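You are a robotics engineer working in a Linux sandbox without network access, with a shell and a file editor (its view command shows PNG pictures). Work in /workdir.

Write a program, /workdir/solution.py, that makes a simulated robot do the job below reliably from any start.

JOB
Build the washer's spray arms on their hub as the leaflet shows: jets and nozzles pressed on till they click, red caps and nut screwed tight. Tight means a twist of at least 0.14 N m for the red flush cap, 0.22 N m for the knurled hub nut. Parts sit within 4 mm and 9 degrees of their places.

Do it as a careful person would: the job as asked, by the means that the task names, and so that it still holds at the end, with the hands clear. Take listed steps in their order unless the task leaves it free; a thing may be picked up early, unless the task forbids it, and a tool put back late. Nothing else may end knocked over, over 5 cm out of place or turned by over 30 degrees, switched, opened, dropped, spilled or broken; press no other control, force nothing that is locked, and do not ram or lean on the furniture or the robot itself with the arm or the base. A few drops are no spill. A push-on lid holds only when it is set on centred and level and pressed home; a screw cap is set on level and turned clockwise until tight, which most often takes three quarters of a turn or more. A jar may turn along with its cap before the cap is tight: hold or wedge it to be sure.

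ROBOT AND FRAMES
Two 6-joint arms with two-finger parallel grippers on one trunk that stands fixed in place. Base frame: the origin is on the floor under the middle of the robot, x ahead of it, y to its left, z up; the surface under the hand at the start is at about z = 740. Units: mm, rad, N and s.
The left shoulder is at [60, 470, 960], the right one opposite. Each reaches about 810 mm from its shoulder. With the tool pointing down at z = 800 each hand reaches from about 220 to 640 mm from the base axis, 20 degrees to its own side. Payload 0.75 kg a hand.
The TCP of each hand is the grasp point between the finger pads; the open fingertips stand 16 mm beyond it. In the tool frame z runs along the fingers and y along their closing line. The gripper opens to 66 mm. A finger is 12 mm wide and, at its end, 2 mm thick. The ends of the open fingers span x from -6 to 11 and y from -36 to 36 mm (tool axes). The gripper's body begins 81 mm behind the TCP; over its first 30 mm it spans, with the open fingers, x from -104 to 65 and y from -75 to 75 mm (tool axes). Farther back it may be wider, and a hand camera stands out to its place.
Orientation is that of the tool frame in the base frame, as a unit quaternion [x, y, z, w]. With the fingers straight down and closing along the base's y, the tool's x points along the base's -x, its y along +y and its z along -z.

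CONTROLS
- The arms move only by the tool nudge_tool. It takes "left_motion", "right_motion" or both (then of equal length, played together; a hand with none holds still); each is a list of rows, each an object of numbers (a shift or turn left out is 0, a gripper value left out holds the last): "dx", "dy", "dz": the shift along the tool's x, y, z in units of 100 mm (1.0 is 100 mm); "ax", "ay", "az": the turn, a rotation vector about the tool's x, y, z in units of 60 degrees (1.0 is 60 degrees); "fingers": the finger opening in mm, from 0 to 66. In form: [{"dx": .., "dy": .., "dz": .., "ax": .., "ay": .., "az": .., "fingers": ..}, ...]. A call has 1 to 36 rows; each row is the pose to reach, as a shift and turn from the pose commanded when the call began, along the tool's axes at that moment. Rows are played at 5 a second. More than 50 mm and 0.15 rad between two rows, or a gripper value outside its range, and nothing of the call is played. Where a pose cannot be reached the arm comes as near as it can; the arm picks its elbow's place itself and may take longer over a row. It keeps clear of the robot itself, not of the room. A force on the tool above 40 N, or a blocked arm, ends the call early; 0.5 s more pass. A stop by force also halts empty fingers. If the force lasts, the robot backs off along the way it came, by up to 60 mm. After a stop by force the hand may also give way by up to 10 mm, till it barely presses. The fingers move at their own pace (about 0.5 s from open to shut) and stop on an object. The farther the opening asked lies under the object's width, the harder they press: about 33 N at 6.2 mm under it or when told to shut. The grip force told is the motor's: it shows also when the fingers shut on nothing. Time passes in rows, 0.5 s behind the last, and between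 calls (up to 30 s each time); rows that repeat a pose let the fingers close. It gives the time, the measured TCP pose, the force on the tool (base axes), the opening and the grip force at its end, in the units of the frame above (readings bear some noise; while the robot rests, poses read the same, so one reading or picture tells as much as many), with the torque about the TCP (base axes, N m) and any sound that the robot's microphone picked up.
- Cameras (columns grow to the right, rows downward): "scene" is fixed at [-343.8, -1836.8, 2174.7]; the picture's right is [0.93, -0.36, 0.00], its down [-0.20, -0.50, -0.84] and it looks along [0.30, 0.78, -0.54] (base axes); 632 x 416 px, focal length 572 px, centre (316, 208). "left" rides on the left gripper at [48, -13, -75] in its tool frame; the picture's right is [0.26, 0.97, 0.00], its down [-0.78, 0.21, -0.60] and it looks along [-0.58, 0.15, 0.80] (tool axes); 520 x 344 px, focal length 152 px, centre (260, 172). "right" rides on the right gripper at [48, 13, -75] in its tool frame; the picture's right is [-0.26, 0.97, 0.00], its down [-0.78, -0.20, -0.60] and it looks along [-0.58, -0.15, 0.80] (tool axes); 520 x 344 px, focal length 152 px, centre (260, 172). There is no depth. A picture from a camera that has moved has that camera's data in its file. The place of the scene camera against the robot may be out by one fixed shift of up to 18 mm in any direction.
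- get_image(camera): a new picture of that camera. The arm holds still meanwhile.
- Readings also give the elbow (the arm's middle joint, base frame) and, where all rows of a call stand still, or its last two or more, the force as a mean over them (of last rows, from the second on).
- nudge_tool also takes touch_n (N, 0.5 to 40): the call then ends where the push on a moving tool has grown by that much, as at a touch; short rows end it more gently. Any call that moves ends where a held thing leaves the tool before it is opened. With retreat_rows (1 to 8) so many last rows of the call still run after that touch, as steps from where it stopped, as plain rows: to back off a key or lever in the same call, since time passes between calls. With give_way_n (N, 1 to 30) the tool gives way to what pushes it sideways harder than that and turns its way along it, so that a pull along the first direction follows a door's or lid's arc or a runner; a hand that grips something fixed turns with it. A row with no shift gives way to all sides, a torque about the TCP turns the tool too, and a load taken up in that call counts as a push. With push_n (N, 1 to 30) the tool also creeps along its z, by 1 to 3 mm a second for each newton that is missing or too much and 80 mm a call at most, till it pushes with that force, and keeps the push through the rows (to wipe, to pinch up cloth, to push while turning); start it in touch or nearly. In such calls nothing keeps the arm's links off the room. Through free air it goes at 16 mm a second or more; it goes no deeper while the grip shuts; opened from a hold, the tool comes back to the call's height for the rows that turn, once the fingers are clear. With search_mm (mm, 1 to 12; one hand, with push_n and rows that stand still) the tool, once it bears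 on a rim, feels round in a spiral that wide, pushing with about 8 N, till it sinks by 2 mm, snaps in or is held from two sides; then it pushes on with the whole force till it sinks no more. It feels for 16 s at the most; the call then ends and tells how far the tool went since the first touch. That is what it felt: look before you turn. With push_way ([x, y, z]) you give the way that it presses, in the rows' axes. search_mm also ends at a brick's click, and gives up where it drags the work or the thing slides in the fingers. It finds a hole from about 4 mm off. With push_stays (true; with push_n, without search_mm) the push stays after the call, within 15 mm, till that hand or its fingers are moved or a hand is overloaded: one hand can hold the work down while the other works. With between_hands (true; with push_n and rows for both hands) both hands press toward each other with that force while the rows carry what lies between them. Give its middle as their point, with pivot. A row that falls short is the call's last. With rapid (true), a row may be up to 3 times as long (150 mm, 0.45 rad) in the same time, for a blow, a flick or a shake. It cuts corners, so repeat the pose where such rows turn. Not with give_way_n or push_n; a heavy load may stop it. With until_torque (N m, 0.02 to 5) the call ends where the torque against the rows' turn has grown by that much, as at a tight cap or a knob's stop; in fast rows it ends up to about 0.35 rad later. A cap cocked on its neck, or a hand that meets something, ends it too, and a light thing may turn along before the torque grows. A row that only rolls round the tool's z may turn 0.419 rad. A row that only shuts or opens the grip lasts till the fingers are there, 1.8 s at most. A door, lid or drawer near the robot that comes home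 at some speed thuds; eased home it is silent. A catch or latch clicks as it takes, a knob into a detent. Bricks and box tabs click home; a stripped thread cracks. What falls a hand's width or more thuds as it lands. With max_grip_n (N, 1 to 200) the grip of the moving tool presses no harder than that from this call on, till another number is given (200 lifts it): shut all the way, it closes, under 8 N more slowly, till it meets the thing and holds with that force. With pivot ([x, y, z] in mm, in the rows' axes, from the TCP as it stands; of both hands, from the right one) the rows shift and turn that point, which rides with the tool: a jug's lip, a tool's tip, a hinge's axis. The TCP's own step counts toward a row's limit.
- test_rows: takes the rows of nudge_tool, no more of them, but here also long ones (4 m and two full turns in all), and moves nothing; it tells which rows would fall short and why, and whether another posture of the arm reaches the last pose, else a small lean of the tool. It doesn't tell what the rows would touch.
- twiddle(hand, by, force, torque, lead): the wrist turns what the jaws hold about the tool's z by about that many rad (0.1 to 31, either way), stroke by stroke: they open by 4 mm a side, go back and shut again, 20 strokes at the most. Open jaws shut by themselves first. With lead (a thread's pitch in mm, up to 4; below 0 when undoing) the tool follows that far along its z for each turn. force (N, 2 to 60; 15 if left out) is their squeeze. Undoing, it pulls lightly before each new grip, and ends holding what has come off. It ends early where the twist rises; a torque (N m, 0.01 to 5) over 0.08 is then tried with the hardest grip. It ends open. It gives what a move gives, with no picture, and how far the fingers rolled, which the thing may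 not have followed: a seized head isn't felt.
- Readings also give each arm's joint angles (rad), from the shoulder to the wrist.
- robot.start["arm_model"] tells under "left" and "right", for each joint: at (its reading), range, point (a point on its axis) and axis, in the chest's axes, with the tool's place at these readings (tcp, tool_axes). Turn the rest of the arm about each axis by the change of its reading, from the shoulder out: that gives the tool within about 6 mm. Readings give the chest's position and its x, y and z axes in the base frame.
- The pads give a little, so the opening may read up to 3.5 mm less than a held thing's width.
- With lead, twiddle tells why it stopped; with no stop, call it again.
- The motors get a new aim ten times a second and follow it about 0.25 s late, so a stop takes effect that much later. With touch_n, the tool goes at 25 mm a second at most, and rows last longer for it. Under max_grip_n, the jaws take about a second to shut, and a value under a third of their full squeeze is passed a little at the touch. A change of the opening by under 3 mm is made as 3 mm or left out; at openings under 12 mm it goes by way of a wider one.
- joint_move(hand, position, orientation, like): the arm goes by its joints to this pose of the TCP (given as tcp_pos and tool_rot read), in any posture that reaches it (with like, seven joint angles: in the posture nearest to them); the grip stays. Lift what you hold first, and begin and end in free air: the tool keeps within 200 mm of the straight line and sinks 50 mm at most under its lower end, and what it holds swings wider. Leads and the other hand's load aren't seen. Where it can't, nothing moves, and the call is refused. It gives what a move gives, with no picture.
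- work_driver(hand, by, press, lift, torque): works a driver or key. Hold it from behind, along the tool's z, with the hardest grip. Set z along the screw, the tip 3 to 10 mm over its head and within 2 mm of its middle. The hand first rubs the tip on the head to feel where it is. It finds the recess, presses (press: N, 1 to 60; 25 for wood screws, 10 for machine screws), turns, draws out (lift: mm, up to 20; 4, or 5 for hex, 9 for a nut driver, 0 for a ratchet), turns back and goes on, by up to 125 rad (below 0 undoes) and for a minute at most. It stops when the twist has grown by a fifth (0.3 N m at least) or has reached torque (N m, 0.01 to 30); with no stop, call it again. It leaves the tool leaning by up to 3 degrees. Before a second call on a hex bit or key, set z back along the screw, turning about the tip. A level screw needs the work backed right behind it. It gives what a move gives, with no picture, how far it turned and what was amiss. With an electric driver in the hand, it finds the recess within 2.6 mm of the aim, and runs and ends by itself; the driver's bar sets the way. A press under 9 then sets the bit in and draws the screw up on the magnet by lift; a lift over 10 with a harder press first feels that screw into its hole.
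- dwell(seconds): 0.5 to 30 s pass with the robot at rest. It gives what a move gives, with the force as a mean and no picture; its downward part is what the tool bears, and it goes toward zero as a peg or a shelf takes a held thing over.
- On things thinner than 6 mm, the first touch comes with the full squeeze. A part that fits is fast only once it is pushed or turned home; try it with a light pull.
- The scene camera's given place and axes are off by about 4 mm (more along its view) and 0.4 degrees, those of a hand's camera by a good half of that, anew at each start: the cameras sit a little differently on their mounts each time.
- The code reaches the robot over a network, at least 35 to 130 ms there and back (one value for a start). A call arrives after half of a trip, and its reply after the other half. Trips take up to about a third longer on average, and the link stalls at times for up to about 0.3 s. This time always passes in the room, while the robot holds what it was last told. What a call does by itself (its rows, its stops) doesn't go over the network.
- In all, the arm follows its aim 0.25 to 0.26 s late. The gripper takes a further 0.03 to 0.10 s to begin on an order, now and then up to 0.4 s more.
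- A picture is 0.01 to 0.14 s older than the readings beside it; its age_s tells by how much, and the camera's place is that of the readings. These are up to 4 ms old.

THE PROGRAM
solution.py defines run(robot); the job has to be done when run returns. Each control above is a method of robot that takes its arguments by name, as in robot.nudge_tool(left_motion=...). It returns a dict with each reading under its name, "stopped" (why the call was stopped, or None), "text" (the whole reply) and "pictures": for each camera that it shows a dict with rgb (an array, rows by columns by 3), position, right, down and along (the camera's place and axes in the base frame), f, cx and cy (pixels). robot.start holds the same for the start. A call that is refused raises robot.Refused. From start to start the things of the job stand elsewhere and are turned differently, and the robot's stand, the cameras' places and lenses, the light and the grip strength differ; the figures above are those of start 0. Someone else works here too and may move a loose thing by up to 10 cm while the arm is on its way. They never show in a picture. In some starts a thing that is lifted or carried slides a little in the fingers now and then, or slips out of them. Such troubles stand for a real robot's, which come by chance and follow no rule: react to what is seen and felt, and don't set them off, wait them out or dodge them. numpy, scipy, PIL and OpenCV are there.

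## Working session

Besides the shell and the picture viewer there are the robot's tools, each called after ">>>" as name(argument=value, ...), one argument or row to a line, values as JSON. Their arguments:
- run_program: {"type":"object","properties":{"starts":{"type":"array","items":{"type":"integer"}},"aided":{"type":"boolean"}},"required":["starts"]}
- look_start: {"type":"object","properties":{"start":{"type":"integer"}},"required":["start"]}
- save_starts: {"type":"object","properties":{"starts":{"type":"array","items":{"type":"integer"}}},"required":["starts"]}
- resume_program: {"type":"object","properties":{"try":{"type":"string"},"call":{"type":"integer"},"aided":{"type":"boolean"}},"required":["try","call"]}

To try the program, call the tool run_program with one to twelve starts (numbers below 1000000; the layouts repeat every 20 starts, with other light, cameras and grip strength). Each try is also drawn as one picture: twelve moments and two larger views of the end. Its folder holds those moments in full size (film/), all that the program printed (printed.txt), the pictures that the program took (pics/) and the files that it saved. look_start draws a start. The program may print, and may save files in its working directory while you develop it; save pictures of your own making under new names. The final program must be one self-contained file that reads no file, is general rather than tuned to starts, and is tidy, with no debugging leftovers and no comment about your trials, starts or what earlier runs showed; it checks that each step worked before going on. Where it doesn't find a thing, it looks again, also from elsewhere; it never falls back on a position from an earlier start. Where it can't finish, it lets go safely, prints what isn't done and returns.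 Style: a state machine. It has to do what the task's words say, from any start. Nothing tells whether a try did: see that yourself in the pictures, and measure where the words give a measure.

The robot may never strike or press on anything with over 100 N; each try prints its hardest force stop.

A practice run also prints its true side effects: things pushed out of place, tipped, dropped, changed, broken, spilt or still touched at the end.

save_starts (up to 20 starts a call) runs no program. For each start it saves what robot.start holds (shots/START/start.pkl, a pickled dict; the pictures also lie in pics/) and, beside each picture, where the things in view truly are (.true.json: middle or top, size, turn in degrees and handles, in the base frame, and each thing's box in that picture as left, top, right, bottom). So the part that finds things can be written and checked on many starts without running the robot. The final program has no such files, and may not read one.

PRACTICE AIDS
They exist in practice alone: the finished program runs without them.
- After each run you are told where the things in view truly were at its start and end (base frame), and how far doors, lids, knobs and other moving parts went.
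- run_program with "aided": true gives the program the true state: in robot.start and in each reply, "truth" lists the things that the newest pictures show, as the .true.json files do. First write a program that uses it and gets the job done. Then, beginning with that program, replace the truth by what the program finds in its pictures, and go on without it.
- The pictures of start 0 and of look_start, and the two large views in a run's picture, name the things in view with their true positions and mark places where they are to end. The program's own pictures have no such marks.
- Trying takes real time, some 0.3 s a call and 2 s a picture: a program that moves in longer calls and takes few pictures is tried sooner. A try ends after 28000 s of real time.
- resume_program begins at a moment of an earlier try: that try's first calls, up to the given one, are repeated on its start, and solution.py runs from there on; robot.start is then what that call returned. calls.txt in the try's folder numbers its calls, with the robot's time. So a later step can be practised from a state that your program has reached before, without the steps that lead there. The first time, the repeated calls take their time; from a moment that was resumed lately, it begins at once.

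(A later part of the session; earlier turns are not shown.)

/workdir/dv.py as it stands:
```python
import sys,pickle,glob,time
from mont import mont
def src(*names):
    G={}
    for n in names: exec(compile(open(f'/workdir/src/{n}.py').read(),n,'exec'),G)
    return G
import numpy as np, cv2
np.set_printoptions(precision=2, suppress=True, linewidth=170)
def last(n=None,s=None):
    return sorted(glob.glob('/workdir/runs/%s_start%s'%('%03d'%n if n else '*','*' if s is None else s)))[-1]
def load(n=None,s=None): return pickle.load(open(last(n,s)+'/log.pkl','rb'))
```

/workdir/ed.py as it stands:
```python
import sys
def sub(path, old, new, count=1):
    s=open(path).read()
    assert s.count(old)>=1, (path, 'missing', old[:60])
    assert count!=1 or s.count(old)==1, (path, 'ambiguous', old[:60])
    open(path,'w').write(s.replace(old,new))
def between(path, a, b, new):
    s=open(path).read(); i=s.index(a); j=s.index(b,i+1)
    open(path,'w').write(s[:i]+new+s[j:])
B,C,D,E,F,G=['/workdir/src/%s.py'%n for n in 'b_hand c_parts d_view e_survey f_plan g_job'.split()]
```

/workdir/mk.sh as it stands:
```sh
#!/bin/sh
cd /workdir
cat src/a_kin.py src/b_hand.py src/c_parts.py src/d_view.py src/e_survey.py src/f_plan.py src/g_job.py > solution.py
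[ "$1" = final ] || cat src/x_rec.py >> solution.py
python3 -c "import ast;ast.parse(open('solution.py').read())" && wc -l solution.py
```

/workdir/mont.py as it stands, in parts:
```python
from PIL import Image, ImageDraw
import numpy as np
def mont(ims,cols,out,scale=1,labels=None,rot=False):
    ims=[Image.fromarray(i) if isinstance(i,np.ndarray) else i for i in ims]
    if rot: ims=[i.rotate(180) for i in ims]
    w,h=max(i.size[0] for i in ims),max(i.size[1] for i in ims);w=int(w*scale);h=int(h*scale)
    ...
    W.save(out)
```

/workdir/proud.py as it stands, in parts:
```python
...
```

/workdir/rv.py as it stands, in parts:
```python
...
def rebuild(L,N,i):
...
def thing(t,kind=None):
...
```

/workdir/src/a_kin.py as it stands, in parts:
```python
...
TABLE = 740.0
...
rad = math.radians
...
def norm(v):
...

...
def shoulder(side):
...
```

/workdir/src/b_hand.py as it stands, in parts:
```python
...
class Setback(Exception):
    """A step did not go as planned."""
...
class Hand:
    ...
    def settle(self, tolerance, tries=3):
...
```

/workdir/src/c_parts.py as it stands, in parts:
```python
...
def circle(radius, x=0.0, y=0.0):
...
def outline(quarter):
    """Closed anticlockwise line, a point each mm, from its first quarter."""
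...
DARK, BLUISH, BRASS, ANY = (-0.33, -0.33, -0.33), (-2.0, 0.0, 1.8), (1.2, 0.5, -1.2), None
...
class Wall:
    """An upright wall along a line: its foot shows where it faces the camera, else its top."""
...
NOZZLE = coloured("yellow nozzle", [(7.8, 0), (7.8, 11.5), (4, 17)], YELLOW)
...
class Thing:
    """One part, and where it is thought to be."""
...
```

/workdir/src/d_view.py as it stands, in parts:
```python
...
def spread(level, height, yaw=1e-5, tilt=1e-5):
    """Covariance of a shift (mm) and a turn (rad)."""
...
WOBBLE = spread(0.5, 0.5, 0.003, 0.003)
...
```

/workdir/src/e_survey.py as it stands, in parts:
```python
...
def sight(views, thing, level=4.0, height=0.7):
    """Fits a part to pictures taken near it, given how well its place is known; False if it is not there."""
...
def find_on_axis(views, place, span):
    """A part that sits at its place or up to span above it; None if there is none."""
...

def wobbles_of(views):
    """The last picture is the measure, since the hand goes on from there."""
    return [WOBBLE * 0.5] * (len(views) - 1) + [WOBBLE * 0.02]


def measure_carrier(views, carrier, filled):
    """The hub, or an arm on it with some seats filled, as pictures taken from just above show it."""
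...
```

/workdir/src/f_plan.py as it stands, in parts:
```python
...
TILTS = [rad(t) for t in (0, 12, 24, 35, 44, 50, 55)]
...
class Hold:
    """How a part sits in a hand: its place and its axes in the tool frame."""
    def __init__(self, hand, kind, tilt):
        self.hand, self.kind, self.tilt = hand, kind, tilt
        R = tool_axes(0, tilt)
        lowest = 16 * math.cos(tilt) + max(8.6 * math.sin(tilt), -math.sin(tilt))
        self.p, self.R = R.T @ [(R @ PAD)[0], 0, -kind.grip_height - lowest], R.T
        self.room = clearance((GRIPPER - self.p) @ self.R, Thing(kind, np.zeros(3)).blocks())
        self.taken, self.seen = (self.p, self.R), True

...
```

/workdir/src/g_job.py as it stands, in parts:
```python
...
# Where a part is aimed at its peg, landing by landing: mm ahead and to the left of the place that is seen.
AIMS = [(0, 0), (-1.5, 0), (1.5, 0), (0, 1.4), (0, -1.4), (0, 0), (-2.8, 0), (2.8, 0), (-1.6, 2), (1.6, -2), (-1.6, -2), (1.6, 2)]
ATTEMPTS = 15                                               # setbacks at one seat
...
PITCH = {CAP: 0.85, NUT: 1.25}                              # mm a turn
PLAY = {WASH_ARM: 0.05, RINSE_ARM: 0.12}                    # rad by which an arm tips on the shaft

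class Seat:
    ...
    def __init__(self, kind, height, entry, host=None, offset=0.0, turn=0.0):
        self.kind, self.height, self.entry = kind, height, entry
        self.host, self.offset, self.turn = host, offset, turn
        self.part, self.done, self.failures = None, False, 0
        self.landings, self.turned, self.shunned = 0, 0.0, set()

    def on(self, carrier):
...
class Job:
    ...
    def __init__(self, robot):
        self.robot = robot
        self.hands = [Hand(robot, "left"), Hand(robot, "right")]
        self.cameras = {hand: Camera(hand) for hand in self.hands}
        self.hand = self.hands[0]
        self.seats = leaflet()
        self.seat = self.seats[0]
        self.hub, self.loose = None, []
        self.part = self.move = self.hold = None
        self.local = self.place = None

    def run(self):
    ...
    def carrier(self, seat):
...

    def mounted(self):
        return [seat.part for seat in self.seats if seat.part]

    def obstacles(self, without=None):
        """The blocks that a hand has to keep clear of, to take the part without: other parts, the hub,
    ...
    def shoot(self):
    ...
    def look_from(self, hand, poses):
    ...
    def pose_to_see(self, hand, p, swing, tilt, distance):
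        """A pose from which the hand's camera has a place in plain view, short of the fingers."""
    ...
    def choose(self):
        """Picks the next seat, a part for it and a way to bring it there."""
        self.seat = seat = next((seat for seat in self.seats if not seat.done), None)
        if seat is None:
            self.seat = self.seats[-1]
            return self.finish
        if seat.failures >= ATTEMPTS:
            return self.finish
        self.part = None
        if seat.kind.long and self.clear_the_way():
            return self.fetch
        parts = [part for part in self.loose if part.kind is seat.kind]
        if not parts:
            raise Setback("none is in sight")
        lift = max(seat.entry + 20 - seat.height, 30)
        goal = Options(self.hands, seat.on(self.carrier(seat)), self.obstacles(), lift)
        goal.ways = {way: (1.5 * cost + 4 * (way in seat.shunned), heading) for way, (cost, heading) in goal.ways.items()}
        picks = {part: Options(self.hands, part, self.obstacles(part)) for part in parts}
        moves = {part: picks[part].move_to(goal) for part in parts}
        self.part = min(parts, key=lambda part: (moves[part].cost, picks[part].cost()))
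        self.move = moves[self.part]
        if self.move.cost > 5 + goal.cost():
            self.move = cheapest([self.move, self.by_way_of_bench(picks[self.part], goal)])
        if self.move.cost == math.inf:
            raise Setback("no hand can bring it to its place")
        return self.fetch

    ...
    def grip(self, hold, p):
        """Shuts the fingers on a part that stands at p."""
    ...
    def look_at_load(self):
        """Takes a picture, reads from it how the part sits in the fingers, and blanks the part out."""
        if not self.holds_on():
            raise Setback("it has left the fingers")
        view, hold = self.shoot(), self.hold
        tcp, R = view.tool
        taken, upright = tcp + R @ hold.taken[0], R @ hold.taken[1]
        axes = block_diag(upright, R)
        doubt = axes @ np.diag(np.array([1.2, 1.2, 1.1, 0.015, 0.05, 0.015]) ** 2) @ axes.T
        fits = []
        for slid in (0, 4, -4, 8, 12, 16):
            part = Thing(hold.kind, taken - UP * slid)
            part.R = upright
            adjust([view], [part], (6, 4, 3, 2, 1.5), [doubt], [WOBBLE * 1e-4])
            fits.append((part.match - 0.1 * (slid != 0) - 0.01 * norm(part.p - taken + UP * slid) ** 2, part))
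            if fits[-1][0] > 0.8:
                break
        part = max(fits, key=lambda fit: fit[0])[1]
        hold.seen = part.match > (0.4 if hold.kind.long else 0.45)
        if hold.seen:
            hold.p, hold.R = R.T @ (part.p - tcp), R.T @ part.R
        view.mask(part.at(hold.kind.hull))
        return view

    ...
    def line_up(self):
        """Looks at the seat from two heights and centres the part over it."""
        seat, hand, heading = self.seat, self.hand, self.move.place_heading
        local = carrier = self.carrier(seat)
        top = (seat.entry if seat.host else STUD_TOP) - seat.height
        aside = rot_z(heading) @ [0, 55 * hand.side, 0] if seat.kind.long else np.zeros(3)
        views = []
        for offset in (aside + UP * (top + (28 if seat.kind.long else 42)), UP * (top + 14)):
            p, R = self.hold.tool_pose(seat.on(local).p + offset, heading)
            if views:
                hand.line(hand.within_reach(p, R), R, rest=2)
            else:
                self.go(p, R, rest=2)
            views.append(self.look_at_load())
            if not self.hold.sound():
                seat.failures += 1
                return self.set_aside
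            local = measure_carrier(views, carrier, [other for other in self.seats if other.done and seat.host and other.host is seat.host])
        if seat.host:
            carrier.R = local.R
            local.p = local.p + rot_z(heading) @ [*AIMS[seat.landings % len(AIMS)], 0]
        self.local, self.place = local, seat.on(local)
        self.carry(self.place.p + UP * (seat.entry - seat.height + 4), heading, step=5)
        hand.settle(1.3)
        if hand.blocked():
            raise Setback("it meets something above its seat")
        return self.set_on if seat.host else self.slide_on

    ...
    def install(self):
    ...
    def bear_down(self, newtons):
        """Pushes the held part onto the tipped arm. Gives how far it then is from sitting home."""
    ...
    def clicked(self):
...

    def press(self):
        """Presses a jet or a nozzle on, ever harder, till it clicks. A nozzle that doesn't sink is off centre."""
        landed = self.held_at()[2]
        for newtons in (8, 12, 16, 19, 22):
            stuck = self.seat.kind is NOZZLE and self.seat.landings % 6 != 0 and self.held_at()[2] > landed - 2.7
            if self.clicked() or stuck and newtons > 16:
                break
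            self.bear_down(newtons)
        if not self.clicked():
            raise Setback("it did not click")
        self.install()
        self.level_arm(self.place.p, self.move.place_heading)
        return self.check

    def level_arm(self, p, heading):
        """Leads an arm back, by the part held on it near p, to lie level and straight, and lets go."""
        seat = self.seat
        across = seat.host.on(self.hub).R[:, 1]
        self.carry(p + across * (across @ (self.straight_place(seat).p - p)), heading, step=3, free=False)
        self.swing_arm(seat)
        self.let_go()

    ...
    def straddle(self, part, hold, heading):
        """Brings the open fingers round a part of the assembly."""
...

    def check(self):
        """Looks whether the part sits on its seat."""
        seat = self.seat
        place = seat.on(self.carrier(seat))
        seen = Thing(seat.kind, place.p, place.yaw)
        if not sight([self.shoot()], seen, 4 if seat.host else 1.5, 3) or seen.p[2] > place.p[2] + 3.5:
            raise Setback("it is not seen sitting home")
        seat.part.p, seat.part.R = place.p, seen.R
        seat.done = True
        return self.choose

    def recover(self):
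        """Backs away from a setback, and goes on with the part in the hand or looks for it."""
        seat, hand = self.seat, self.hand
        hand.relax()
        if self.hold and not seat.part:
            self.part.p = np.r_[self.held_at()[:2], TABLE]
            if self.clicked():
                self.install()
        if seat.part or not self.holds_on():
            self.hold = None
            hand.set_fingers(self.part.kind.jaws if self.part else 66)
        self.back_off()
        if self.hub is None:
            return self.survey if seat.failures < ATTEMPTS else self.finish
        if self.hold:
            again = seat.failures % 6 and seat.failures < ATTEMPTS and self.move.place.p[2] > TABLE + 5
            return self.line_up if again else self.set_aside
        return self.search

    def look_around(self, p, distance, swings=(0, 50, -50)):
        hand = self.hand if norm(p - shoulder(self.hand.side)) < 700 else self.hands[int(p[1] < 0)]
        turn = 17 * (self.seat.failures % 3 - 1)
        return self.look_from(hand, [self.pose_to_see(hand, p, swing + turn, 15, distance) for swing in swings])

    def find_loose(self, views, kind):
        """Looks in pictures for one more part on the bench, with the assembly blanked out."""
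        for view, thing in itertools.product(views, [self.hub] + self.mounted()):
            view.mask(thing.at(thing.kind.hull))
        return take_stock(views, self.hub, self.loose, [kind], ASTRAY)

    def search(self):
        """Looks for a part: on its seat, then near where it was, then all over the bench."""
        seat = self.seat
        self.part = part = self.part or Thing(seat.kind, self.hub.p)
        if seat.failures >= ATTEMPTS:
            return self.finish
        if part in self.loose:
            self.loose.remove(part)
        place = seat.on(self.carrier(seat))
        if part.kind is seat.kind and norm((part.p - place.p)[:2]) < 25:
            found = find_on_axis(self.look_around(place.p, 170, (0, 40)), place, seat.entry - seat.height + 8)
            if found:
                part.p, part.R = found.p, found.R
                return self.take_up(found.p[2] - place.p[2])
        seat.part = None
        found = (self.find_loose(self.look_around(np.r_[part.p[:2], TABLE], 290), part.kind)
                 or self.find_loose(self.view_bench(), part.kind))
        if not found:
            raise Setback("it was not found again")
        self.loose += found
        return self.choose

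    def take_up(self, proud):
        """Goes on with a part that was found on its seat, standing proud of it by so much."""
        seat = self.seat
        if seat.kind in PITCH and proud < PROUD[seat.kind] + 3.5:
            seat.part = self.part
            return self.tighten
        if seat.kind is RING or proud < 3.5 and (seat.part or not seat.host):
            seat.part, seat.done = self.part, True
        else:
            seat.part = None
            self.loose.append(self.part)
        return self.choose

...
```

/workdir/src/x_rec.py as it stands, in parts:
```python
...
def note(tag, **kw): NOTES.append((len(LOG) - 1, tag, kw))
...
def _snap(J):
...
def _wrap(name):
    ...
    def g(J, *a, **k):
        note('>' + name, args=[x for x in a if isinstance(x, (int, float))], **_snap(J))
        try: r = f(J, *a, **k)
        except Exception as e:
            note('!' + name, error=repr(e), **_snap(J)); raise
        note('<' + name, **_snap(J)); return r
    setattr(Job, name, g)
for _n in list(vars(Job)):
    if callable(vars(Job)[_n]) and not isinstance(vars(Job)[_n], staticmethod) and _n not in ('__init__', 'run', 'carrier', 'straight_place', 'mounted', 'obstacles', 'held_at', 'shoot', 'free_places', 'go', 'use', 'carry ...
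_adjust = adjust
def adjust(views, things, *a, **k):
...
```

View /workdir/v/pv.png

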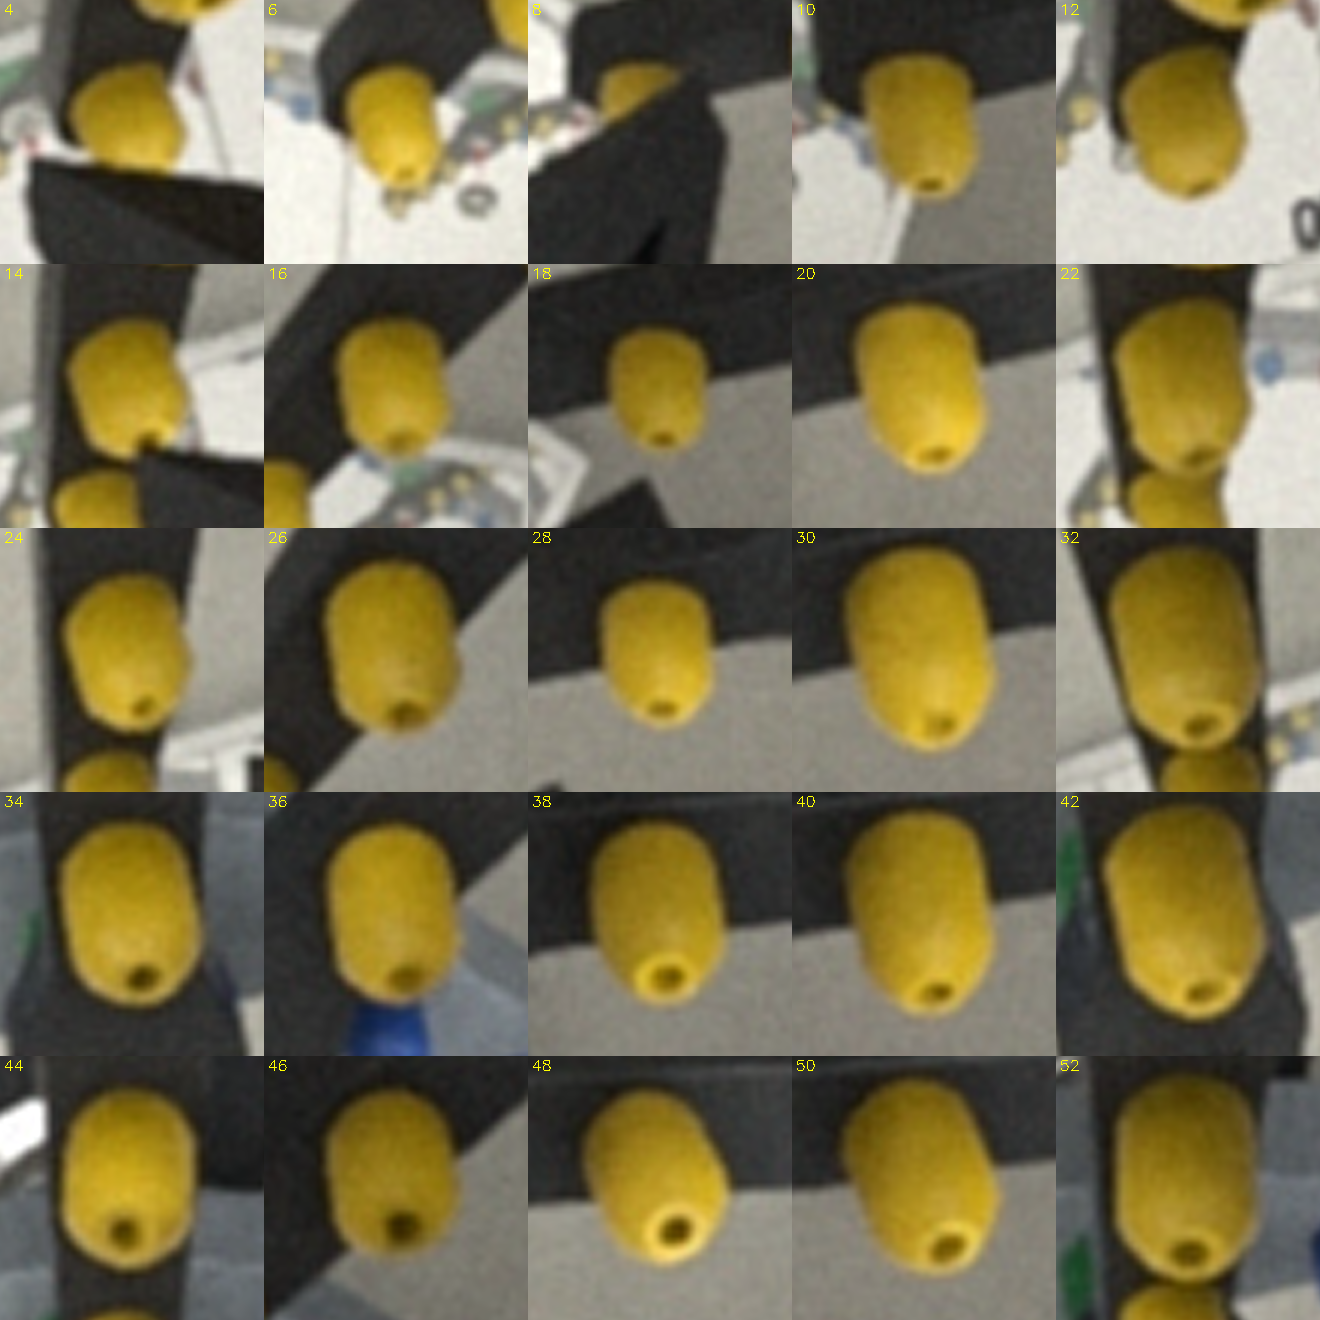

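```bash
cd /workdir && cat > /tmp/l2.py <<'EOF'
import sys; sys.path.insert(0,'/workdir')
from rv import *
L,N=load(36,17)
pk=[(i,k) for i,t,k in N if t=='peek' and k['what'].startswith('view')]
for name,extra in (('plain',[]),('orifice',[Wall(circle(r),17,17,DARK) for r in (1.7,1.8,1.9)])):
  K=copy.copy(NOZZLE); K.pieces=NOZZLE.pieces+extra
  print(name)
  for s in range(10,15):
    own=[(i,k) for i,k in pk if k['seat']==s]; out=[]
    for sel in ([0],[1],[2],[3],[4],[0,2],[3,4],[0,1,2]):
        views=[rebuild(L,N,own[j][0]) for j in sel]; t=thing(own[0][1]['mounted'][s],K)
        ok=sight(views,t,3,2)
        adjust(views,[t],(2,1.5,1.5),[spread(2,1.5,1e-5,.15)],[spread(1,1,.003,.003)]*len(views))
        out.append('(%5.1f %5.1f z%.1f m%.1f)'%(*np.degrees(t.R[:2,2]),t.p[2]-845,t.match))
    print(s,*out)
EOF
python3 /tmp/l2.py
```

```text
plain
10 ( -0.8  -1.8 z-0.2 m1.0) ( -1.4  -0.6 z-0.0 m1.0) (  0.0   0.0 z0.0 m0.0) ( -1.7  -3.4 z0.3 m1.0) ( -2.1  -0.8 z0.0 m1.0) ( -0.8  -1.8 z-0.0 m1.0) ( -1.3  -1.4 z-0.1 m1.0) ( -1.7  -2.1 z0.0 m1.0)
11 ( -1.1   0.2 z0.0 m1.0) ( -3.0  -1.2 z0.1 m1.0) ( -0.0   0.2 z0.0 m1.0) (  0.1  -3.7 z0.5 m1.0) ( -1.9   0.9 z0.5 m0.8) ( -0.6   0.1 z-0.5 m1.0) (  0.4   0.0 z0.3 m0.9) ( -2.1  -0.4 z-0.4 m1.0)
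12 (  0.9   1.8 z0.3 m1.0) ( -2.3  -0.3 z0.4 m1.0) ( -0.8  -0.3 z0.3 m1.0) ( -1.1   0.6 z0.7 m1.0) ( -2.1   3.6 z1.4 m0.7) ( -0.2   1.1 z0.0 m1.0) ( -1.1   2.5 z0.5 m0.8) ( -1.1   0.5 z0.2 m1.0)
13 (  5.8   2.5 z0.6 m1.0) (  2.6   2.4 z0.9 m1.0) (  1.4   0.4 z0.9 m1.0) (  2.1   0.2 z1.2 m1.0) (  1.6   2.2 z1.7 m1.0) (  2.0   0.9 z0.2 m0.9) (  1.9   2.4 z0.4 m1.0) (  2.3   1.6 z0.4 m1.0)
14 ( -3.6  -6.5 z-0.2 m0.9) ( -4.1  -6.0 z0.0 m1.0) ( -8.3  -4.7 z0.8 m1.0) ( -5.9  -7.9 z0.4 m1.0) ( -4.7 -10.0 z0.9 m0.9) ( -7.8  -6.7 z1.0 m1.0) ( -5.9 -10.0 z1.2 m1.0) ( -6.5  -7.3 z1.2 m1.0)
orifice
10 ( -0.8  -1.8 z-0.2 m1.0) ( -1.8  -0.5 z-1.0 m1.0) (  0.0   0.0 z0.0 m0.0) ( -1.5  -2.9 z-0.4 m0.9) ( -5.6  -1.0 z-0.5 m0.8) ( -0.8  -1.8 z-0.0 m1.0) ( -2.3  -1.7 z-0.5 m0.9) ( -2.8  -1.1 z-0.0 m1.0)
11 ( -1.1   0.2 z0.0 m1.0) ( -5.3  -3.7 z-0.3 m0.9) ( -3.0  -1.0 z-0.4 m1.0) ( -1.2  -2.0 z-0.5 m1.0) ( -3.4  -0.4 z-0.4 m0.8) ( -3.0  -0.7 z-0.4 m1.0) ( -1.9  -0.9 z-0.2 m0.9) ( -4.1  -1.8 z-0.5 m1.0)
12 ( -1.7  -1.3 z-0.1 m1.0) ( -0.8  -0.1 z-0.4 m0.8) ( -0.8   0.0 z-0.3 m1.0) ( -1.8  -0.9 z-0.1 m1.0) ( -2.0   0.3 z0.2 m0.8) ( -1.1  -1.0 z-0.0 m1.0) ( -1.7   0.1 z0.2 m0.9) ( -1.2  -0.8 z0.1 m0.9)
13 (  1.3   0.9 z0.2 m0.9) (  0.8   1.2 z0.4 m1.0) (  0.9   1.5 z0.7 m1.0) (  1.5   0.5 z0.7 m1.0) ( -1.5   1.1 z1.1 m1.0) (  1.1   1.2 z0.2 m1.0) (  1.1   1.4 z0.2 m1.0) (  1.0   1.2 z0.1 m1.0)
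14 ( -7.5  -9.3 z-0.2 m1.0) ( -5.9  -8.2 z-0.4 m0.9) ( -6.6  -7.6 z-0.7 m1.0) ( -6.4  -7.2 z-0.2 m1.0) ( -6.3  -9.6 z0.3 m1.0) ( -6.7  -9.0 z0.8 m1.0) ( -6.6  -9.3 z0.9 m1.0) ( -6.5  -9.2 z0.8 m0.9)
```

```bash
cd /workdir && cat > /tmp/l3.py <<'EOF'
import sys; sys.path.insert(0,'/workdir')
from rv import *
rows=[]
import pickle
data=[]
for run,starts in ((33,(3,4,7,8,12,13,14,16,17,18,19)),(31,(0,1,10,15,2,5,6,9))):
  for s in starts:
    L,N=load(run,s)
    for n,(i,tag,k) in enumerate(N):
        if tag=='<check' and 'nozzle' in k['part'][0]:
            tr=[t for t in L[i][2].get('truth',[]) if 'nozzle' in t['name'] and np.linalg.norm((np.array(t['centre'])-k['part'][1])[:2])<14]
            if not tr: continue
            v=rebuild(L,N,i); out=[]
            for rr,zz in (((),17),((1.7,1.8,1.9),17),((1.7,1.8,1.9),16.5),((1.9,2.0,2.1),16.5),((1.8,),16.5)):
                K=copy.copy(NOZZLE); K.pieces=NOZZLE.pieces+[Wall(circle(r),zz,zz,DARK) for r in rr]
                t=thing(k['part']); sight([v],t,4,3); t.kind=K
                adjust([v],[t],(2,1.5,1.5),[spread(2,.7,1e-5,.12)],[WOBBLE*.02])
                out.append(np.degrees(np.arccos(t.R[2,2])))
            rows.append((tr[0]['tilt'],*out,run,s,i,np.degrees(k['move'][2])))
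rows=np.array(sorted(rows)); print(rows[-32:]); 
for j in range(1,6): e=rows[:,j]-rows[:,0]; print(j,e.mean(),e.std(),e.max(),e.min())
EOF
python3 /tmp/l3.py
```

```text
[[   2.      1.42    4.33    2.97    2.17    2.57   31.      2.    872.     24.  ]
 [   2.      1.45    3.69    2.92    1.73    2.9    33.      4.    799.     12.  ]
 [   2.      1.57    7.27    3.11    2.63    3.19   33.     17.    751.     50.  ]
 [   2.      2.01    5.47    3.56    2.74    2.67   33.      8.    777.     35.  ]
 [   2.      2.36    3.53    1.15    0.22    1.2    33.      4.    742.     35.  ]
 [   2.      2.53   10.32    8.01    7.33    7.41   33.     19.    710.     44.  ]
 [   2.      3.27    5.49    4.79    3.65    4.84   33.     13.    842.     12.  ]
 [   2.      3.28    5.11    4.18    3.32    4.41   33.      3.   1030.     12.  ]
 [   2.      3.39    2.76    3.57    1.63    1.23   33.     13.    920.     24.  ]
 [   2.      3.77    5.6     2.81    1.75    3.16   31.      2.    806.     35.  ]
 [   2.      4.58    5.8     2.82    2.69    2.39   31.      1.    734.     44.  ]
 [   3.      0.23    4.07    2.11    1.48    2.03   33.     16.    821.     35.  ]
 [   3.      0.82    6.17    3.85    2.93    3.57   33.     14.    751.     35.  ]
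 [   3.      0.87    0.76    2.2     3.52    1.47   33.      4.    852.     44.  ]
 [   3.      1.35    4.08    3.38    2.62    2.7    33.     16.    849.     12.  ]
 [   3.      2.77    3.88    1.93    0.79    2.35   33.     17.    778.     24.  ]
 [   3.      4.17    3.46    2.52    2.14    2.82   31.      5.    824.     24.  ]
 [   3.      4.58    7.39    4.96    3.95    4.63   31.      5.    770.     35.  ]
 [   4.      0.46    5.38    3.97    3.06    3.5    33.     12.    891.     24.  ]
 [   4.      1.03    4.09    3.11    2.14    2.67   33.     17.    911.     24.  ]
 [   4.      1.74    4.3     4.56    3.82    3.79   33.     19.    789.     12.  ]
 [   4.      3.28    6.8     5.85    4.86    5.69   33.      8.    881.     12.  ]
 [   4.      3.51    3.67    2.63    1.88    2.87   31.     10.    897.     12.  ]
 [   4.      5.99    5.95    5.75    4.36    5.85   33.      7.    773.      0.  ]
 [   5.      1.96    6.53    3.76    2.86    3.61   31.     15.    764.     44.  ]
 [   5.      2.52    1.33    4.48    5.05    3.98   33.     14.    855.     44.  ]
 [   5.      2.57    5.9     4.43    3.7     3.88   33.     13.    818.     24.  ]
 [   5.      3.99    7.01    6.27    5.69    6.36   33.      8.    906.     12.  ]
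 [   7.      6.44    9.53    8.69    7.96    8.66   33.     13.    793.     24.  ]
 [   8.      4.53    8.08    7.63    7.23    5.53   33.     14.    829.     24.  ]
 [   9.      4.74    6.17    9.36   10.3     8.98   31.     10.    921.     24.  ]
 [  11.      6.68    2.03   10.15    9.53    9.92   33.     17.    884.     24.  ]]
1 0.34750702705908 1.9323875664531807 4.9862631542466795 -4.3159036183858674
2 2.0044782091445765 2.3492646406806443 8.323530754464036 -8.966743996905718
3 1.1000041034944386 1.55951794425331 6.012999850972614 -1.3662358153187548
4 0.6579001525213088 1.5469925092334114 5.332844792147805 -2.2101013346935323
5 0.8068658273791895 1.5197086872270296 5.413817772762608 -2.4705483930089205
```

```bash
cd /workdir && cp -r src old/src_036 && python3 - <<'EOF'
from ed import *
# lean of a nozzle
sub(E,'''def wobbles_of(views):''','''def lean_of(view, nozzle):
    """Which way and how far (rad) a nozzle leans, from where its orifice shows within its outline."""
    kind = copy.copy(NOZZLE)
    kind.pieces = NOZZLE.pieces + [Wall(circle(radius), 16.5, 16.5, DARK) for radius in (1.9, 2.0, 2.1)]
    seen = Thing(kind, nozzle.p)
    adjust([view], [seen], (2, 1.5, 1.5), [spread(2, 0.7, tilt=0.12)], wobbles_of([view]))
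    return seen.R[:2, 2]


def wobbles_of(views):''')
sub(F,'self.taken, self.seen = (self.p, self.R), True','self.taken, self.seen, self.strained = (self.p, self.R), True, False')
sub(G,'''AIMS = [(0, 0), (-1.5, 0), (1.5, 0), (0, 1.4), (0, -1.4), (0, 0), (-2.8, 0), (2.8, 0), (-1.6, 2), (1.6, -2), (-1.6, -2), (1.6, 2)]''',
'''AIMS = [(0, 0), (0, 0), (-1.3, 0), (1.3, 0), (0, 1.3), (0, -1.3), (0, 0), (-1.5, 1.5), (1.5, -1.5), (-1.5, -1.5), (1.5, 1.5)]''')
sub(G,'''PLAY = {''','''LEAN = rad(5)                                               # from where on a nozzle is stood upright
PLAY = {''')
sub(G,'self.landings, self.turned, self.shunned = 0, 0.0, set()','self.landings, self.squarings, self.turned, self.shunned = 0, 0, 0.0, set()')
sub(G,'''        self.local = self.place = None
''','''        self.local = self.place = self.lean = None
        self.reviewed = True
''')
sub(G,'''        self.part = None
        if seat.kind.long and''','''        self.part = seat.part
        if seat.part:
            return self.search
        if seat.kind is not NOZZLE and not self.reviewed:
            return self.review
        if seat.kind.long and''')
sub(G,'4 * (way in seat.shunned)','2 * (way in seat.shunned)')
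sub(G,'for slid in (0, 4, -4, 8, 12, 16):','for slid in (0, 4, -4, 8, -8, 12, 16):')
between(G,'    def press(self):','    def level_arm(','''    def press(self):
        """Presses a jet or a nozzle on, ever harder, till it clicks. A nozzle that stays high is off centre;
        one that goes aside or too deep is slipping off its peg."""
        seat, nozzle = self.seat, self.seat.kind is NOZZLE
        self.reviewed &= not nozzle
        for newtons in (8, 12, 16, 19) if nozzle else (8, 12, 16, 19, 22):
            miss = self.bear_down(newtons)
            if self.clicked():
                self.install()
                self.level_arm(self.place.p, self.move.place_heading)
                return self.check
            self.hold.strained = nozzle and (miss[2] < -2 or norm(miss[:2]) > 5 or newtons == 19)
            if self.hold.strained or nozzle and newtons == 12 and miss[2] > 5.5 + 0.5 * seat.landings:
                break
        raise Setback("it did not click")

''')
between(G,'    def check(self):','    def recover(','''    def check(self):
        """Looks whether the part sits on its seat, and upright."""
        seat, view = self.seat, self.shoot()
        place = seat.on(self.carrier(seat))
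        seen = Thing(seat.kind, place.p, place.yaw)
        if not sight([view], seen, 4 if seat.host else 1.5, 3) or seen.p[2] > place.p[2] + 3.5:
            raise Setback("it is not seen sitting home")
        seat.part.p, seat.part.R = place.p, seen.R
        if seat.kind is NOZZLE and seat.squarings < 3:
            self.lean = lean_of(view, seen)
            if norm(self.lean) > LEAN:
                return self.square_up
        seat.done = True
        return self.choose

    def square_up(self):
        """Squeezes a nozzle along the way that it leans, which stands it upright."""
        seat, part = self.seat, self.seat.part
        seat.squarings += 1
        blocks, across = self.obstacles(part), math.atan2(self.lean[0], -self.lean[1])
        holds = [Hold(hand, NOZZLE, tilt) for hand in self.hands for tilt in TILTS]
        plans = [(hold.cost(part.p, across + turn, blocks, 30) + (hold.hand is not self.hand) + 12 * math.sin(turn) ** 2,
                  hold, across + turn) for hold in holds for turn in np.radians(np.arange(0, 360, 15))]
        cost, hold, heading = min(plans, key=lambda plan: plan[0])
        if cost == math.inf:
            raise Setback("no hand can take hold of it")
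        self.straddle(part, hold, heading)
        self.hand.settle(1.6)
        self.grip(hold, part.p)
        self.level_arm(part.p, heading)
        return self.check

    def review(self):
        """Looks the nozzles over from three sides, since work on one can lift its neighbours."""
        seats = [seat for seat in self.seats if seat.kind is NOZZLE]
        for half in (seats[:3], seats[3:]):
            views = self.look_around(half[1].part.p, 160)
            arm = measure_carrier(views, self.carrier(half[0]), seats)
            for seat in half:
                found = find_on_axis(views, seat.on(arm), 12)
                seat.done = found is not None and found.p[2] < seat.on(arm).p[2] + HOME
        self.reviewed = True
        return self.choose

''')
sub(G,'''LEAN = rad(5) ''','''HOME = 2.8                                                  # mm above its seat, up to which a part counts as home
LEAN = rad(5) ''')
sub(G,'''            again = seat.failures % 6 and seat.failures < ATTEMPTS and self.move.place.p[2] > TABLE + 5
            return self.line_up if again else self.set_aside''','''            again = seat.failures % 6 and seat.failures < ATTEMPTS and self.move.place.p[2] > TABLE + 5
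            return self.line_up if again and not self.hold.strained else self.set_aside''')
between(G,'    def look_around(','    def find_loose(','''    def look_around(self, p, distance, tilt=30):
        hand = self.hand if norm(p - shoulder(self.hand.side)) < 700 else self.hands[int(p[1] < 0)]
        turn = 17 * ((self.seat.failures + 1) % 3 - 1)
        return self.look_from(hand, [self.pose_to_see(hand, p, swing + turn, tilt, distance) for swing in (0, 50, -50)])

''')
sub(G,'self.look_around(place.p, 170, (0, 40))','self.look_around(place.p, 160)')
sub(G,'self.look_around(np.r_[part.p[:2], TABLE], 290)','self.look_around(np.r_[part.p[:2], TABLE], 290, 15)')
sub(G,'proud < 3.5 and (seat.part or not seat.host)','proud < HOME and (seat.part or not seat.host)')
EOF
python3 proud.py 33 3; python3 st.py 33 3 | tail -70 | cut -c1-150
```

```text
3 {('b', 50): '20', ('b', -50): '20', ('b', 95): '20', ('b', -95): '20', ('y', 130): '41/80/90/93/92/81', ('y', 90): '32/41/30', ('y', 50): '42/30', ('y', -50): '42/51/80/92'}
start 3 call 316 seat 6 red cap part [468.37 153.75 803.  ]
   1 l t0 g33 at [471.  154.7 804.6] hp 2.6 12/-0 11/+0 11/-1 12/+0 12/+0 10/+1 14/+0 10/+1
   2 l t0 g33 at [472.1 154.5 805.3] hp 2.7 11/+1  6/+0  9/+1  8/+1 12/+1  4/+1  8/+1  9/+1
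   3 l t0 g33 at [473.6 154.6 805.1] hp 3.5 12/+0 14/+2 13/+1  8/-1 12/+1 11/+1 11/+1 14/+1
   4 l t0 g33 at [475.6 154.6 804.6] hp 3.6  9/+0 11/+0 11/+0 11/+0 10/-0  8/+1 10/+1  9/+1
   5 l t0 g33 at [475.1 154.  804.4] hp 4.1  9/+0 12/-0 11/+0 13/-0  7/-1  7/-0 13/-1  8/-1
   6 l t0 g33 at [474.8 153.8 804. ] hp 4.2  9/-1 10/-1  9/-0 14/-1  7/-1 13/-0  7/-1 10/-1
   7 l t0 g33 at [474.4 154.1 803.2] hp 3.0  9/-0  7/-0 12/+0  9/-0 11/-0  8/-1 16/-1  8/-1
   8 l t0 g33 at [473.8 154.2 803.3] hp 5.1 12/+1 13/-0  9/-0  7/-0 10/-0 11/-1 12/-1 11/-0
   9 l t0 g33 at [474.5 154.8 802.9] hp 3.0 14/+0 10/+0 15/+0 32/+2
  10 l t0 g33 at [474.5 154.  802.3] hp 3.0 49/+0 18/+0 42/-0
start 3 call 501 seat 7 red cap part [ 469.8  -150.22  803.  ]
   1 r t0 g33 at [ 470.6 -149.6  805.6] hp 4.0  9/-0  7/+0 11/+0 10/-1 11/+0 12/+1 11/+1 11/+2
   2 r t0 g33 at [ 467.7 -149.4  805.4] hp 2.7 11/-0 11/-1  9/-1  9/-1 10/+1 12/+2 15/+2  7/+3
   3 r t0 g33 at [ 464.6 -149.9  805.2] hp 3.8 10/-0 10/-0  6/-0 12/-1 13/-1 13/+1 13/+2 16/+4
   4 r t0 g33 at [ 464.  -150.3  804.7] hp 4.3 13/-0  8/-0 11/-0 12/+0  8/+1 10/+2 10/+1 12/+2
   5 r t0 g33 at [ 462.6 -150.3  804.4] hp 4.5  9/+0  5/+0 11/-1  7/-0 12/-0 10/+0  9/+1 10/+2
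   6 r t0 g33 at [ 458.9 -150.4  804.1] hp 3.0  9/+0  8/+0  7/+0  9/+1 14/+1 14/+1  8/+1 10/+2
   7 r t0 g33 at [ 458.9 -150.3  803.8] hp 4.2  7/+0 12/-0  9/+0 12/+1  4/+1 12/+1  7/+1 11/+2
   8 r t0 g33 at [ 459.5 -150.6  803.4] hp 4.2  6/+0 12/+0 10/+0 12/+0 10/+2 13/+1 10/+1 10/+2
   9 r t0 g33 at [ 460.3 -150.3  803.1] hp 3.9 12/-0 10/+0 27/+0 32/+0
  10 r t0 g33 at [ 459.  -150.9  803. ] hp 3.7 51/-0 24/-1 46/+0
```

```bash
cd /workdir && python3 - <<'EOF'
from ed import *
sub(G,'''            local = measure_carrier(views, carrier, [other for other in self.seats if other.done and seat.host and other.host is seat.host])
''','''            local = measure_carrier(views, carrier, self.filled_beside(seat))
''')
sub(G,'''    def mounted(self):''','''    def filled_beside(self, seat):
        return [other for other in self.seats if other.done and seat.host and other.host is seat.host]

    def mounted(self):''')
between(G,'    def review(self):','    def recover(','''    def standing(self, views, seat):
        """The part that pictures show on a seat, or None, and how far it stands proud of it."""
        place = seat.on(measure_carrier(views, seat.host.part, self.filled_beside(seat)) if seat.host else self.hub)
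        found = find_on_axis(views, place, seat.entry - seat.height + 8)
        return found, found.p[2] - place.p[2] if found else math.inf

    def review(self):
        """Looks the nozzles over from three sides, since work on one can lift its neighbours."""
        seats = [seat for seat in self.seats if seat.kind is NOZZLE]
        for half in (seats[:3], seats[3:]):
            self.seat, self.part = half[1], half[1].part
            views = self.look_around(self.part.p, 160)
            for seat in half:
                seat.done = self.standing(views, seat)[1] < HOME
        self.reviewed = True
        return self.choose

''')
sub(G,'''            found = find_on_axis(self.look_around(place.p, 160), place, seat.entry - seat.height + 8)
            if found:
                part.p, part.R = found.p, found.R
                return self.take_up(found.p[2] - place.p[2])''','''            found, proud = self.standing(self.look_around(place.p, 160), seat)
            if found:
                part.p, part.R = found.p, found.R
                return self.take_up(proud)''')
sub('/workdir/src/x_rec.py',"'clicked', 'report')","'clicked', 'report', 'filled_beside')")
sub('/workdir/src/x_rec.py',"note('<' + name, **_snap(J)); return r","note('<' + name, result=(r[1] if name == 'standing' else getattr(J, 'lean', None) if name == 'check' else None), **_snap(J)); return r")
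EOF
python3 tr.py 33 3 690 1200 -s | cut -c1-140 | head -80
```

```text
691 1185s >check  r seat 9
692 1185s >choose  r seat 9
692 1185s >fetch  r seat 10 yellow nozzle [447.2 -333.4 740.0] cost 5.3 right tilt 50 pick 19 place [596.8 2.3 845.0] 41
698 1198s >grip  r seat 10
701 1202s >line_up  r seat 10
702 1209s >look_at_load  r seat 10
704 1210s >look_at_load  r seat 10
706 1212s >set_on  r seat 10
706 1212s >land  r seat 10
707 1214s >bear_down [4.0] r seat 10
708 1216s >bear_down [4.0] r seat 10
709 1217s >press  r seat 10
709 1217s >bear_down [8.0] r seat 10
710 1218s >bear_down [12.0] r seat 10
711 1220s >install  r seat 10
711 1220s >level_arm [0.7] r seat 10
712 1221s >swing_arm  r seat 10
712 1221s >let_go  r seat 10
715 1226s >check  r seat 10
716 1226s >choose  r seat 10
716 1226s >fetch  r seat 11 yellow nozzle [328.8 -397.1 740.0] cost 4.1 right tilt 44 pick 15 place [556.8 2.6 845.0] 44
723 1241s >grip  r seat 11
726 1245s >line_up  r seat 11
728 1254s >look_at_load  r seat 11
730 1256s >look_at_load  r seat 11
734 1261s >set_on  r seat 11
734 1261s >land  r seat 11
735 1263s >bear_down [4.0] r seat 11
736 1265s >bear_down [4.0] r seat 11
737 1266s >press  r seat 11
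737 1266s >bear_down [8.0] r seat 11
738 1267s >bear_down [12.0] r seat 11
739 1268s >bear_down [16.0] r seat 11
740 1270s >bear_down [19.0] r seat 11
741 1271s >bear_down [22.0] r seat 11
742 1272s !press Setback('it did not click')
742 1272s >recover  r seat 11
743 1273s >back_off  r seat 11
744 1275s >line_up  r seat 11
745 1277s >look_at_load  r seat 11
747 1278s >look_at_load  r seat 11
750 1282s >set_on  r seat 11
750 1282s >land  r seat 11
751 1284s >bear_down [4.0] r seat 11
752 1286s >bear_down [4.0] r seat 11
753 1287s >press  r seat 11
753 1287s >bear_down [8.0] r seat 11
754 1288s >bear_down [12.0] r seat 11
755 1289s >bear_down [16.0] r seat 11
756 1291s >bear_down [19.0] r seat 11
757 1292s >bear_down [22.0] r seat 11
758 1293s !press Setback('it did not click')
758 1293s >recover  r seat 11
759 1294s >back_off  r seat 11
760 1296s >line_up  r seat 11
761 1298s >look_at_load  r seat 11
762 1298s >set_aside  r seat 11
762 1298s >put_down  r seat 11
763 1306s >look_at_load  r seat 11
768 1311s >let_go  r seat 11
771 1315s >choose  r seat 11
771 1315s >fetch  r seat 11 yellow nozzle [353.9 -398.0 740.0] cost 4.4 right tilt 35 pick -1 place [556.8 2.3 845.2] 44
773 1319s !fetch Setback('the yellow nozzle is not where it was')
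773 1319s >recover  r seat 11
775 1321s >back_off  r seat 11
776 1323s >search  r seat 11
776 1323s >look_around [290.0] r seat 11
776 1323s >pose_to_see [0.0 15.0 290.0] r seat 11
776 1323s >pose_to_see [50.0 15.0 290.0] r seat 11
776 1323s >pose_to_see [-50.0 15.0 290.0] r seat 11
776 1323s >look_from  r seat 11
782 1337s >find_loose  r seat 11
782 1337s >choose  r seat 11
782 1337s >fetch  r seat 11 yellow nozzle [374.9 -407.5 740.0] cost 4.5 right tilt 35 pick -4 place [556.8 2.3 845.2] 44
788 1348s >grip  r seat 11
791 1352s >line_up  r seat 11
793 1360s >look_at_load  r seat 11
794 1360s >set_aside  r seat 11
794 1360s >put_down  r seat 11
796 1371s >look_at_load  r seat 11
```

```bash
cd /workdir && python3 mkres.py 33 3 14
```

```text
1825 solution.py
resume try=033_start3 call=1030
```

>>> resume_program(
  try="033_start3",
  call=1030,
  aided=true,
)

```text
start 3: the program ran to its end; ended at 2744 s after 620 calls; force stops 0; side effects: none; picture: runs/037_start3/film.png
truly, at the start (base frame, mm): grey wash arm middle [531.0, 257.0, 756.0], turned -6.0 degrees; black rinse arm middle [456.0, -233.0, 752.0], turned 178.0 degrees; green spacer middle [400.0, -137.0, 753.0], turned -148.0 degrees; white thrust ring middle [659.0, -65.0, 744.0], turned 34.0 degrees; white thrust ring middle [448.0, 141.0, 744.0], turned 172.0 degrees; blue jet middle [611.0, 113.0, 749.0], turned 3.0 degrees; blue jet middle [541.0, 112.0, 749.0], turned 164.0 degrees; blue jet middle [552.0, 54.0, 749.0], turned 141.0 degrees; blue jet middle [412.0, 371.0, 749.0], turned 19.0 degrees; red flush cap middle [609.0, 40.0, 748.0], turned -111.0 degrees; red flush cap middle [322.0, 263.0, 748.0], turned 34.0 degrees; yellow nozzle middle [455.0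, -289.0, 748.0], turned -41.0 degrees; yellow nozzle middle [449.0, -334.0, 748.0], turned -159.0 degrees; yellow nozzle middle [641.0, -405.0, 748.0], turned -75.0 degrees; yellow nozzle middle [331.0, -397.0, 748.0], turned 35.0 degrees; yellow nozzle middle [526.0, -166.0, 748.0], turned 116.0 degrees
truly, at the end (base frame, mm): grey wash arm middle [470.0, 0.0, 795.0], turned -90.0 degrees; black rinse arm middle [470.0, 0.0, 841.0], turned 179.0 degrees; green spacer middle [470.0, 0.0, 816.0], turned -101.0 degrees; white thrust ring middle [469.0, 0.0, 849.0], turned 3.0 degrees; blue jet middle [469.0, -95.0, 812.0], turned -158.0 degrees; blue jet middle [470.0, 50.0, 812.0], turned 92.0 degrees; blue jet middle [470.0, -50.0, 812.0], turned -48.0 degrees; red flush cap middle [469.0, -153.0, 811.0], turned 169.0 degrees; red flush cap middle [471.0, 153.0, 811.0], turned 33.0 degrees; yellow nozzle middle [520.0, -1.0, 853.0], turned -34.0 degrees; yellow nozzle middle [600.0, -3.0, 853.0], turned -133.0 degrees; yellow nozzle middle [420.0, 1.0, 854.0], turned -30.0 degrees; yellow nozzle middle [380.0, 2.0, 854.0], turned -48.0 degrees; yellow nozzle middle [340.0, 3.0, 853.0], turned 154.0 degrees; yellow nozzle middle [560.0, -2.0, 853.0], turned 132.0 degrees; knurled hub nut middle [470.0, 0.0, 862.0], turned 31.0 degrees
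yellow nozzle: the fingers shut to 18 mm
yellow nozzle: it did not click
yellow nozzle: it did not click
yellow nozzle: the yellow nozzle is not where it was
yellow nozzle: it did not click
yellow nozzle: the yellow nozzle is not where it was
The spray arms are built.
```

```bash
cd /workdir && cat > ins.py <<'EOF'
# review / lean results: ins.py run start...
from dv import *
for s in sys.argv[2:]:
    L,N=load(int(sys.argv[1]),int(s)); out=[]
    for i,tag,k in N:
        if tag=='<standing': out.append('%d:%.1f'%(i,k['result']))
        if tag=='<check' and 'nozzle' in k['part'][0]:
            t=[t for t in L[i][2].get('truth',[]) if 'nozzle' in t['name'] and np.linalg.norm((np.array(t['centre'])-k['part'][1])[:2])<14]
            out.append('L%.0f/%s'%(np.degrees(np.linalg.norm(k['result'])),t[0]['tilt'] if t else '?'))
        if tag=='>square_up': out.append('SQ')
    print(s,*out)
EOF
python3 ins.py 37 3; python3 proud.py 37 3; python3 pr.py 37 3; python3 tr.py 37 3 -s | egrep '>(fetch|review|search|set_aside|take_up|square)|!' | cut -c1-140
```

```text
3 L2/1 L2/1 216:4.5 216:-0.3 216:-0.2 222:0.2 222:-0.4 222:-0.7 230:4.1 L0/1 260:-0.6 260:-1.4 260:-1.5 266:-0.2 266:-1.0 266:-0.9
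3 {('b', 50): '20', ('b', 95): '20', ('b', -95): '20', ('y', 130): '80/91/31', ('y', 90): '30/40', ('y', 50): '30/40', ('y', -50): '41', ('y', -90): '41', ('b', -50): '20', ('y', -130): '31'}
3:33 y r r91 t12 g33 tip6| (0.1,-2.5,-1.6) 4N-2.3 8N-4.4 12N-5.7 16N-7.3 19N-13.4 end(2.9,-2.2) FAIL
3:65 y r r90 t24 g33 tip7| (-1.2,-0.3,-0.8) 4N-0.9 8N-2.2 12N-4.5 16N-8.2 19N-18.7 end(1.1,4.5) FAIL
3:131 y r r91 t12 g33 tip5| (0.7,-1.8,0.1) 4N-0.6 8N-2.2 12N-4.4 16N-10.6 19N-17.3 end(1.5,2.7) FAIL
3:173 y r r90 t12 g33 tip6| (0.3,0.4,1.1) 4N-0.4 8N-2.3 12N-9.2* end(0.7,2.6) 
3:200 y r r130 t0 g33 tip5| (-0.5,0.7,-2.2) 4N-6.8 8N-10.5 12N-16.7* end(-0.5,3.6) 
3:244 y l r129 t50 g33 tip5| (1.3,-5.2,-0.7) 4N-2.1 8N-8.5 12N-14.7* end(0.0,-0.3) 
2 1760s >fetch  r seat 14 yellow nozzle [321.1 -358.0 740.0] cost 2.2 right tilt 12 pick 68 place [376.9 -2.6 845.0] 56
10 1776s !grip Setback('the fingers shut to 18 mm')
10 1776s !fetch Setback('the fingers shut to 18 mm')
13 1780s >search  r seat 14
19 1793s >fetch  r seat 14 yellow nozzle [309.5 -356.0 740.0] cost 2.3 right tilt 12 pick 85 place [376.9 -2.6 845.0] 56
40 1827s !press Setback('it did not click')
42 1830s >set_aside  r seat 14
49 1843s >fetch  r seat 14 yellow nozzle [423.4 -278.4 740.0] cost 2.6 right tilt 24 pick 73 place [376.9 -0.6 845.3] 56
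72 1878s !press Setback('it did not click')
74 1881s >set_aside  r seat 14
83 1895s >fetch  r seat 14 yellow nozzle [422.7 -279.2 740.0] cost 3.3 right tilt 12 pick 28 place [376.8 1.8 845.2] 56
85 1899s >fetch  r seat 14 yellow nozzle [418.9 -271.2 740.0] cost 3.3 right tilt 12 pick 29 place [376.8 1.8 845.2] 56
96 1916s >set_aside  r seat 14
105 1930s >fetch  r seat 14 yellow nozzle [458.2 -359.1 740.0] cost 3.3 right tilt 12 pick 16 place [376.8 1.8 845.2] 56
107 1932s !fetch Setback('the yellow nozzle is not where it was')
110 1936s >search  r seat 14
116 1948s >fetch  r seat 14 yellow nozzle [434.6 -368.3 740.0] cost 3.5 right tilt 12 pick 15 place [376.8 1.8 845.2] 56
138 1981s !press Setback('it did not click')
140 1984s >set_aside  r seat 14
147 1996s >fetch  r seat 14 yellow nozzle [422.9 -277.8 740.0] cost 3.3 right tilt 12 pick 28 place [376.9 1.3 845.2] 56
149 1998s !fetch Setback('the yellow nozzle is not where it was')
152 2002s >search  r seat 14
158 2013s >fetch  r seat 14 yellow nozzle [404.8 -286.5 740.0] cost 3.4 right tilt 12 pick 28 place [376.9 1.3 845.2] 56
183 2048s >fetch  r seat 15 yellow nozzle [523.8 -164.9 740.0] cost 1.7 right tilt 0 pick 3 place [336.8 3.4 845.0] 45
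210 2087s >review  r seat 16
222 2112s >search  r seat 10
230 2137s >take_up [4.1] l seat 10
230 2137s >fetch  l seat 10 yellow nozzle [597.0 1.5 849.1] cost 11.4 left tilt 50 pick -26 place [596.8 3.6 845.0] -26
254 2168s >review  l seat 16
266 2193s >fetch  l seat 16 white ring [655.2 -62.5 740.0] cost 9.7 right tilt 50 pick 34 place [466.8 1.8 845.0] 4
289 2238s >fetch  r seat 17 hub nut [569.6 -42.9 740.0] cost 3.0 right tilt 35 pick 70 place [466.8 1.8 854.0] 49
```

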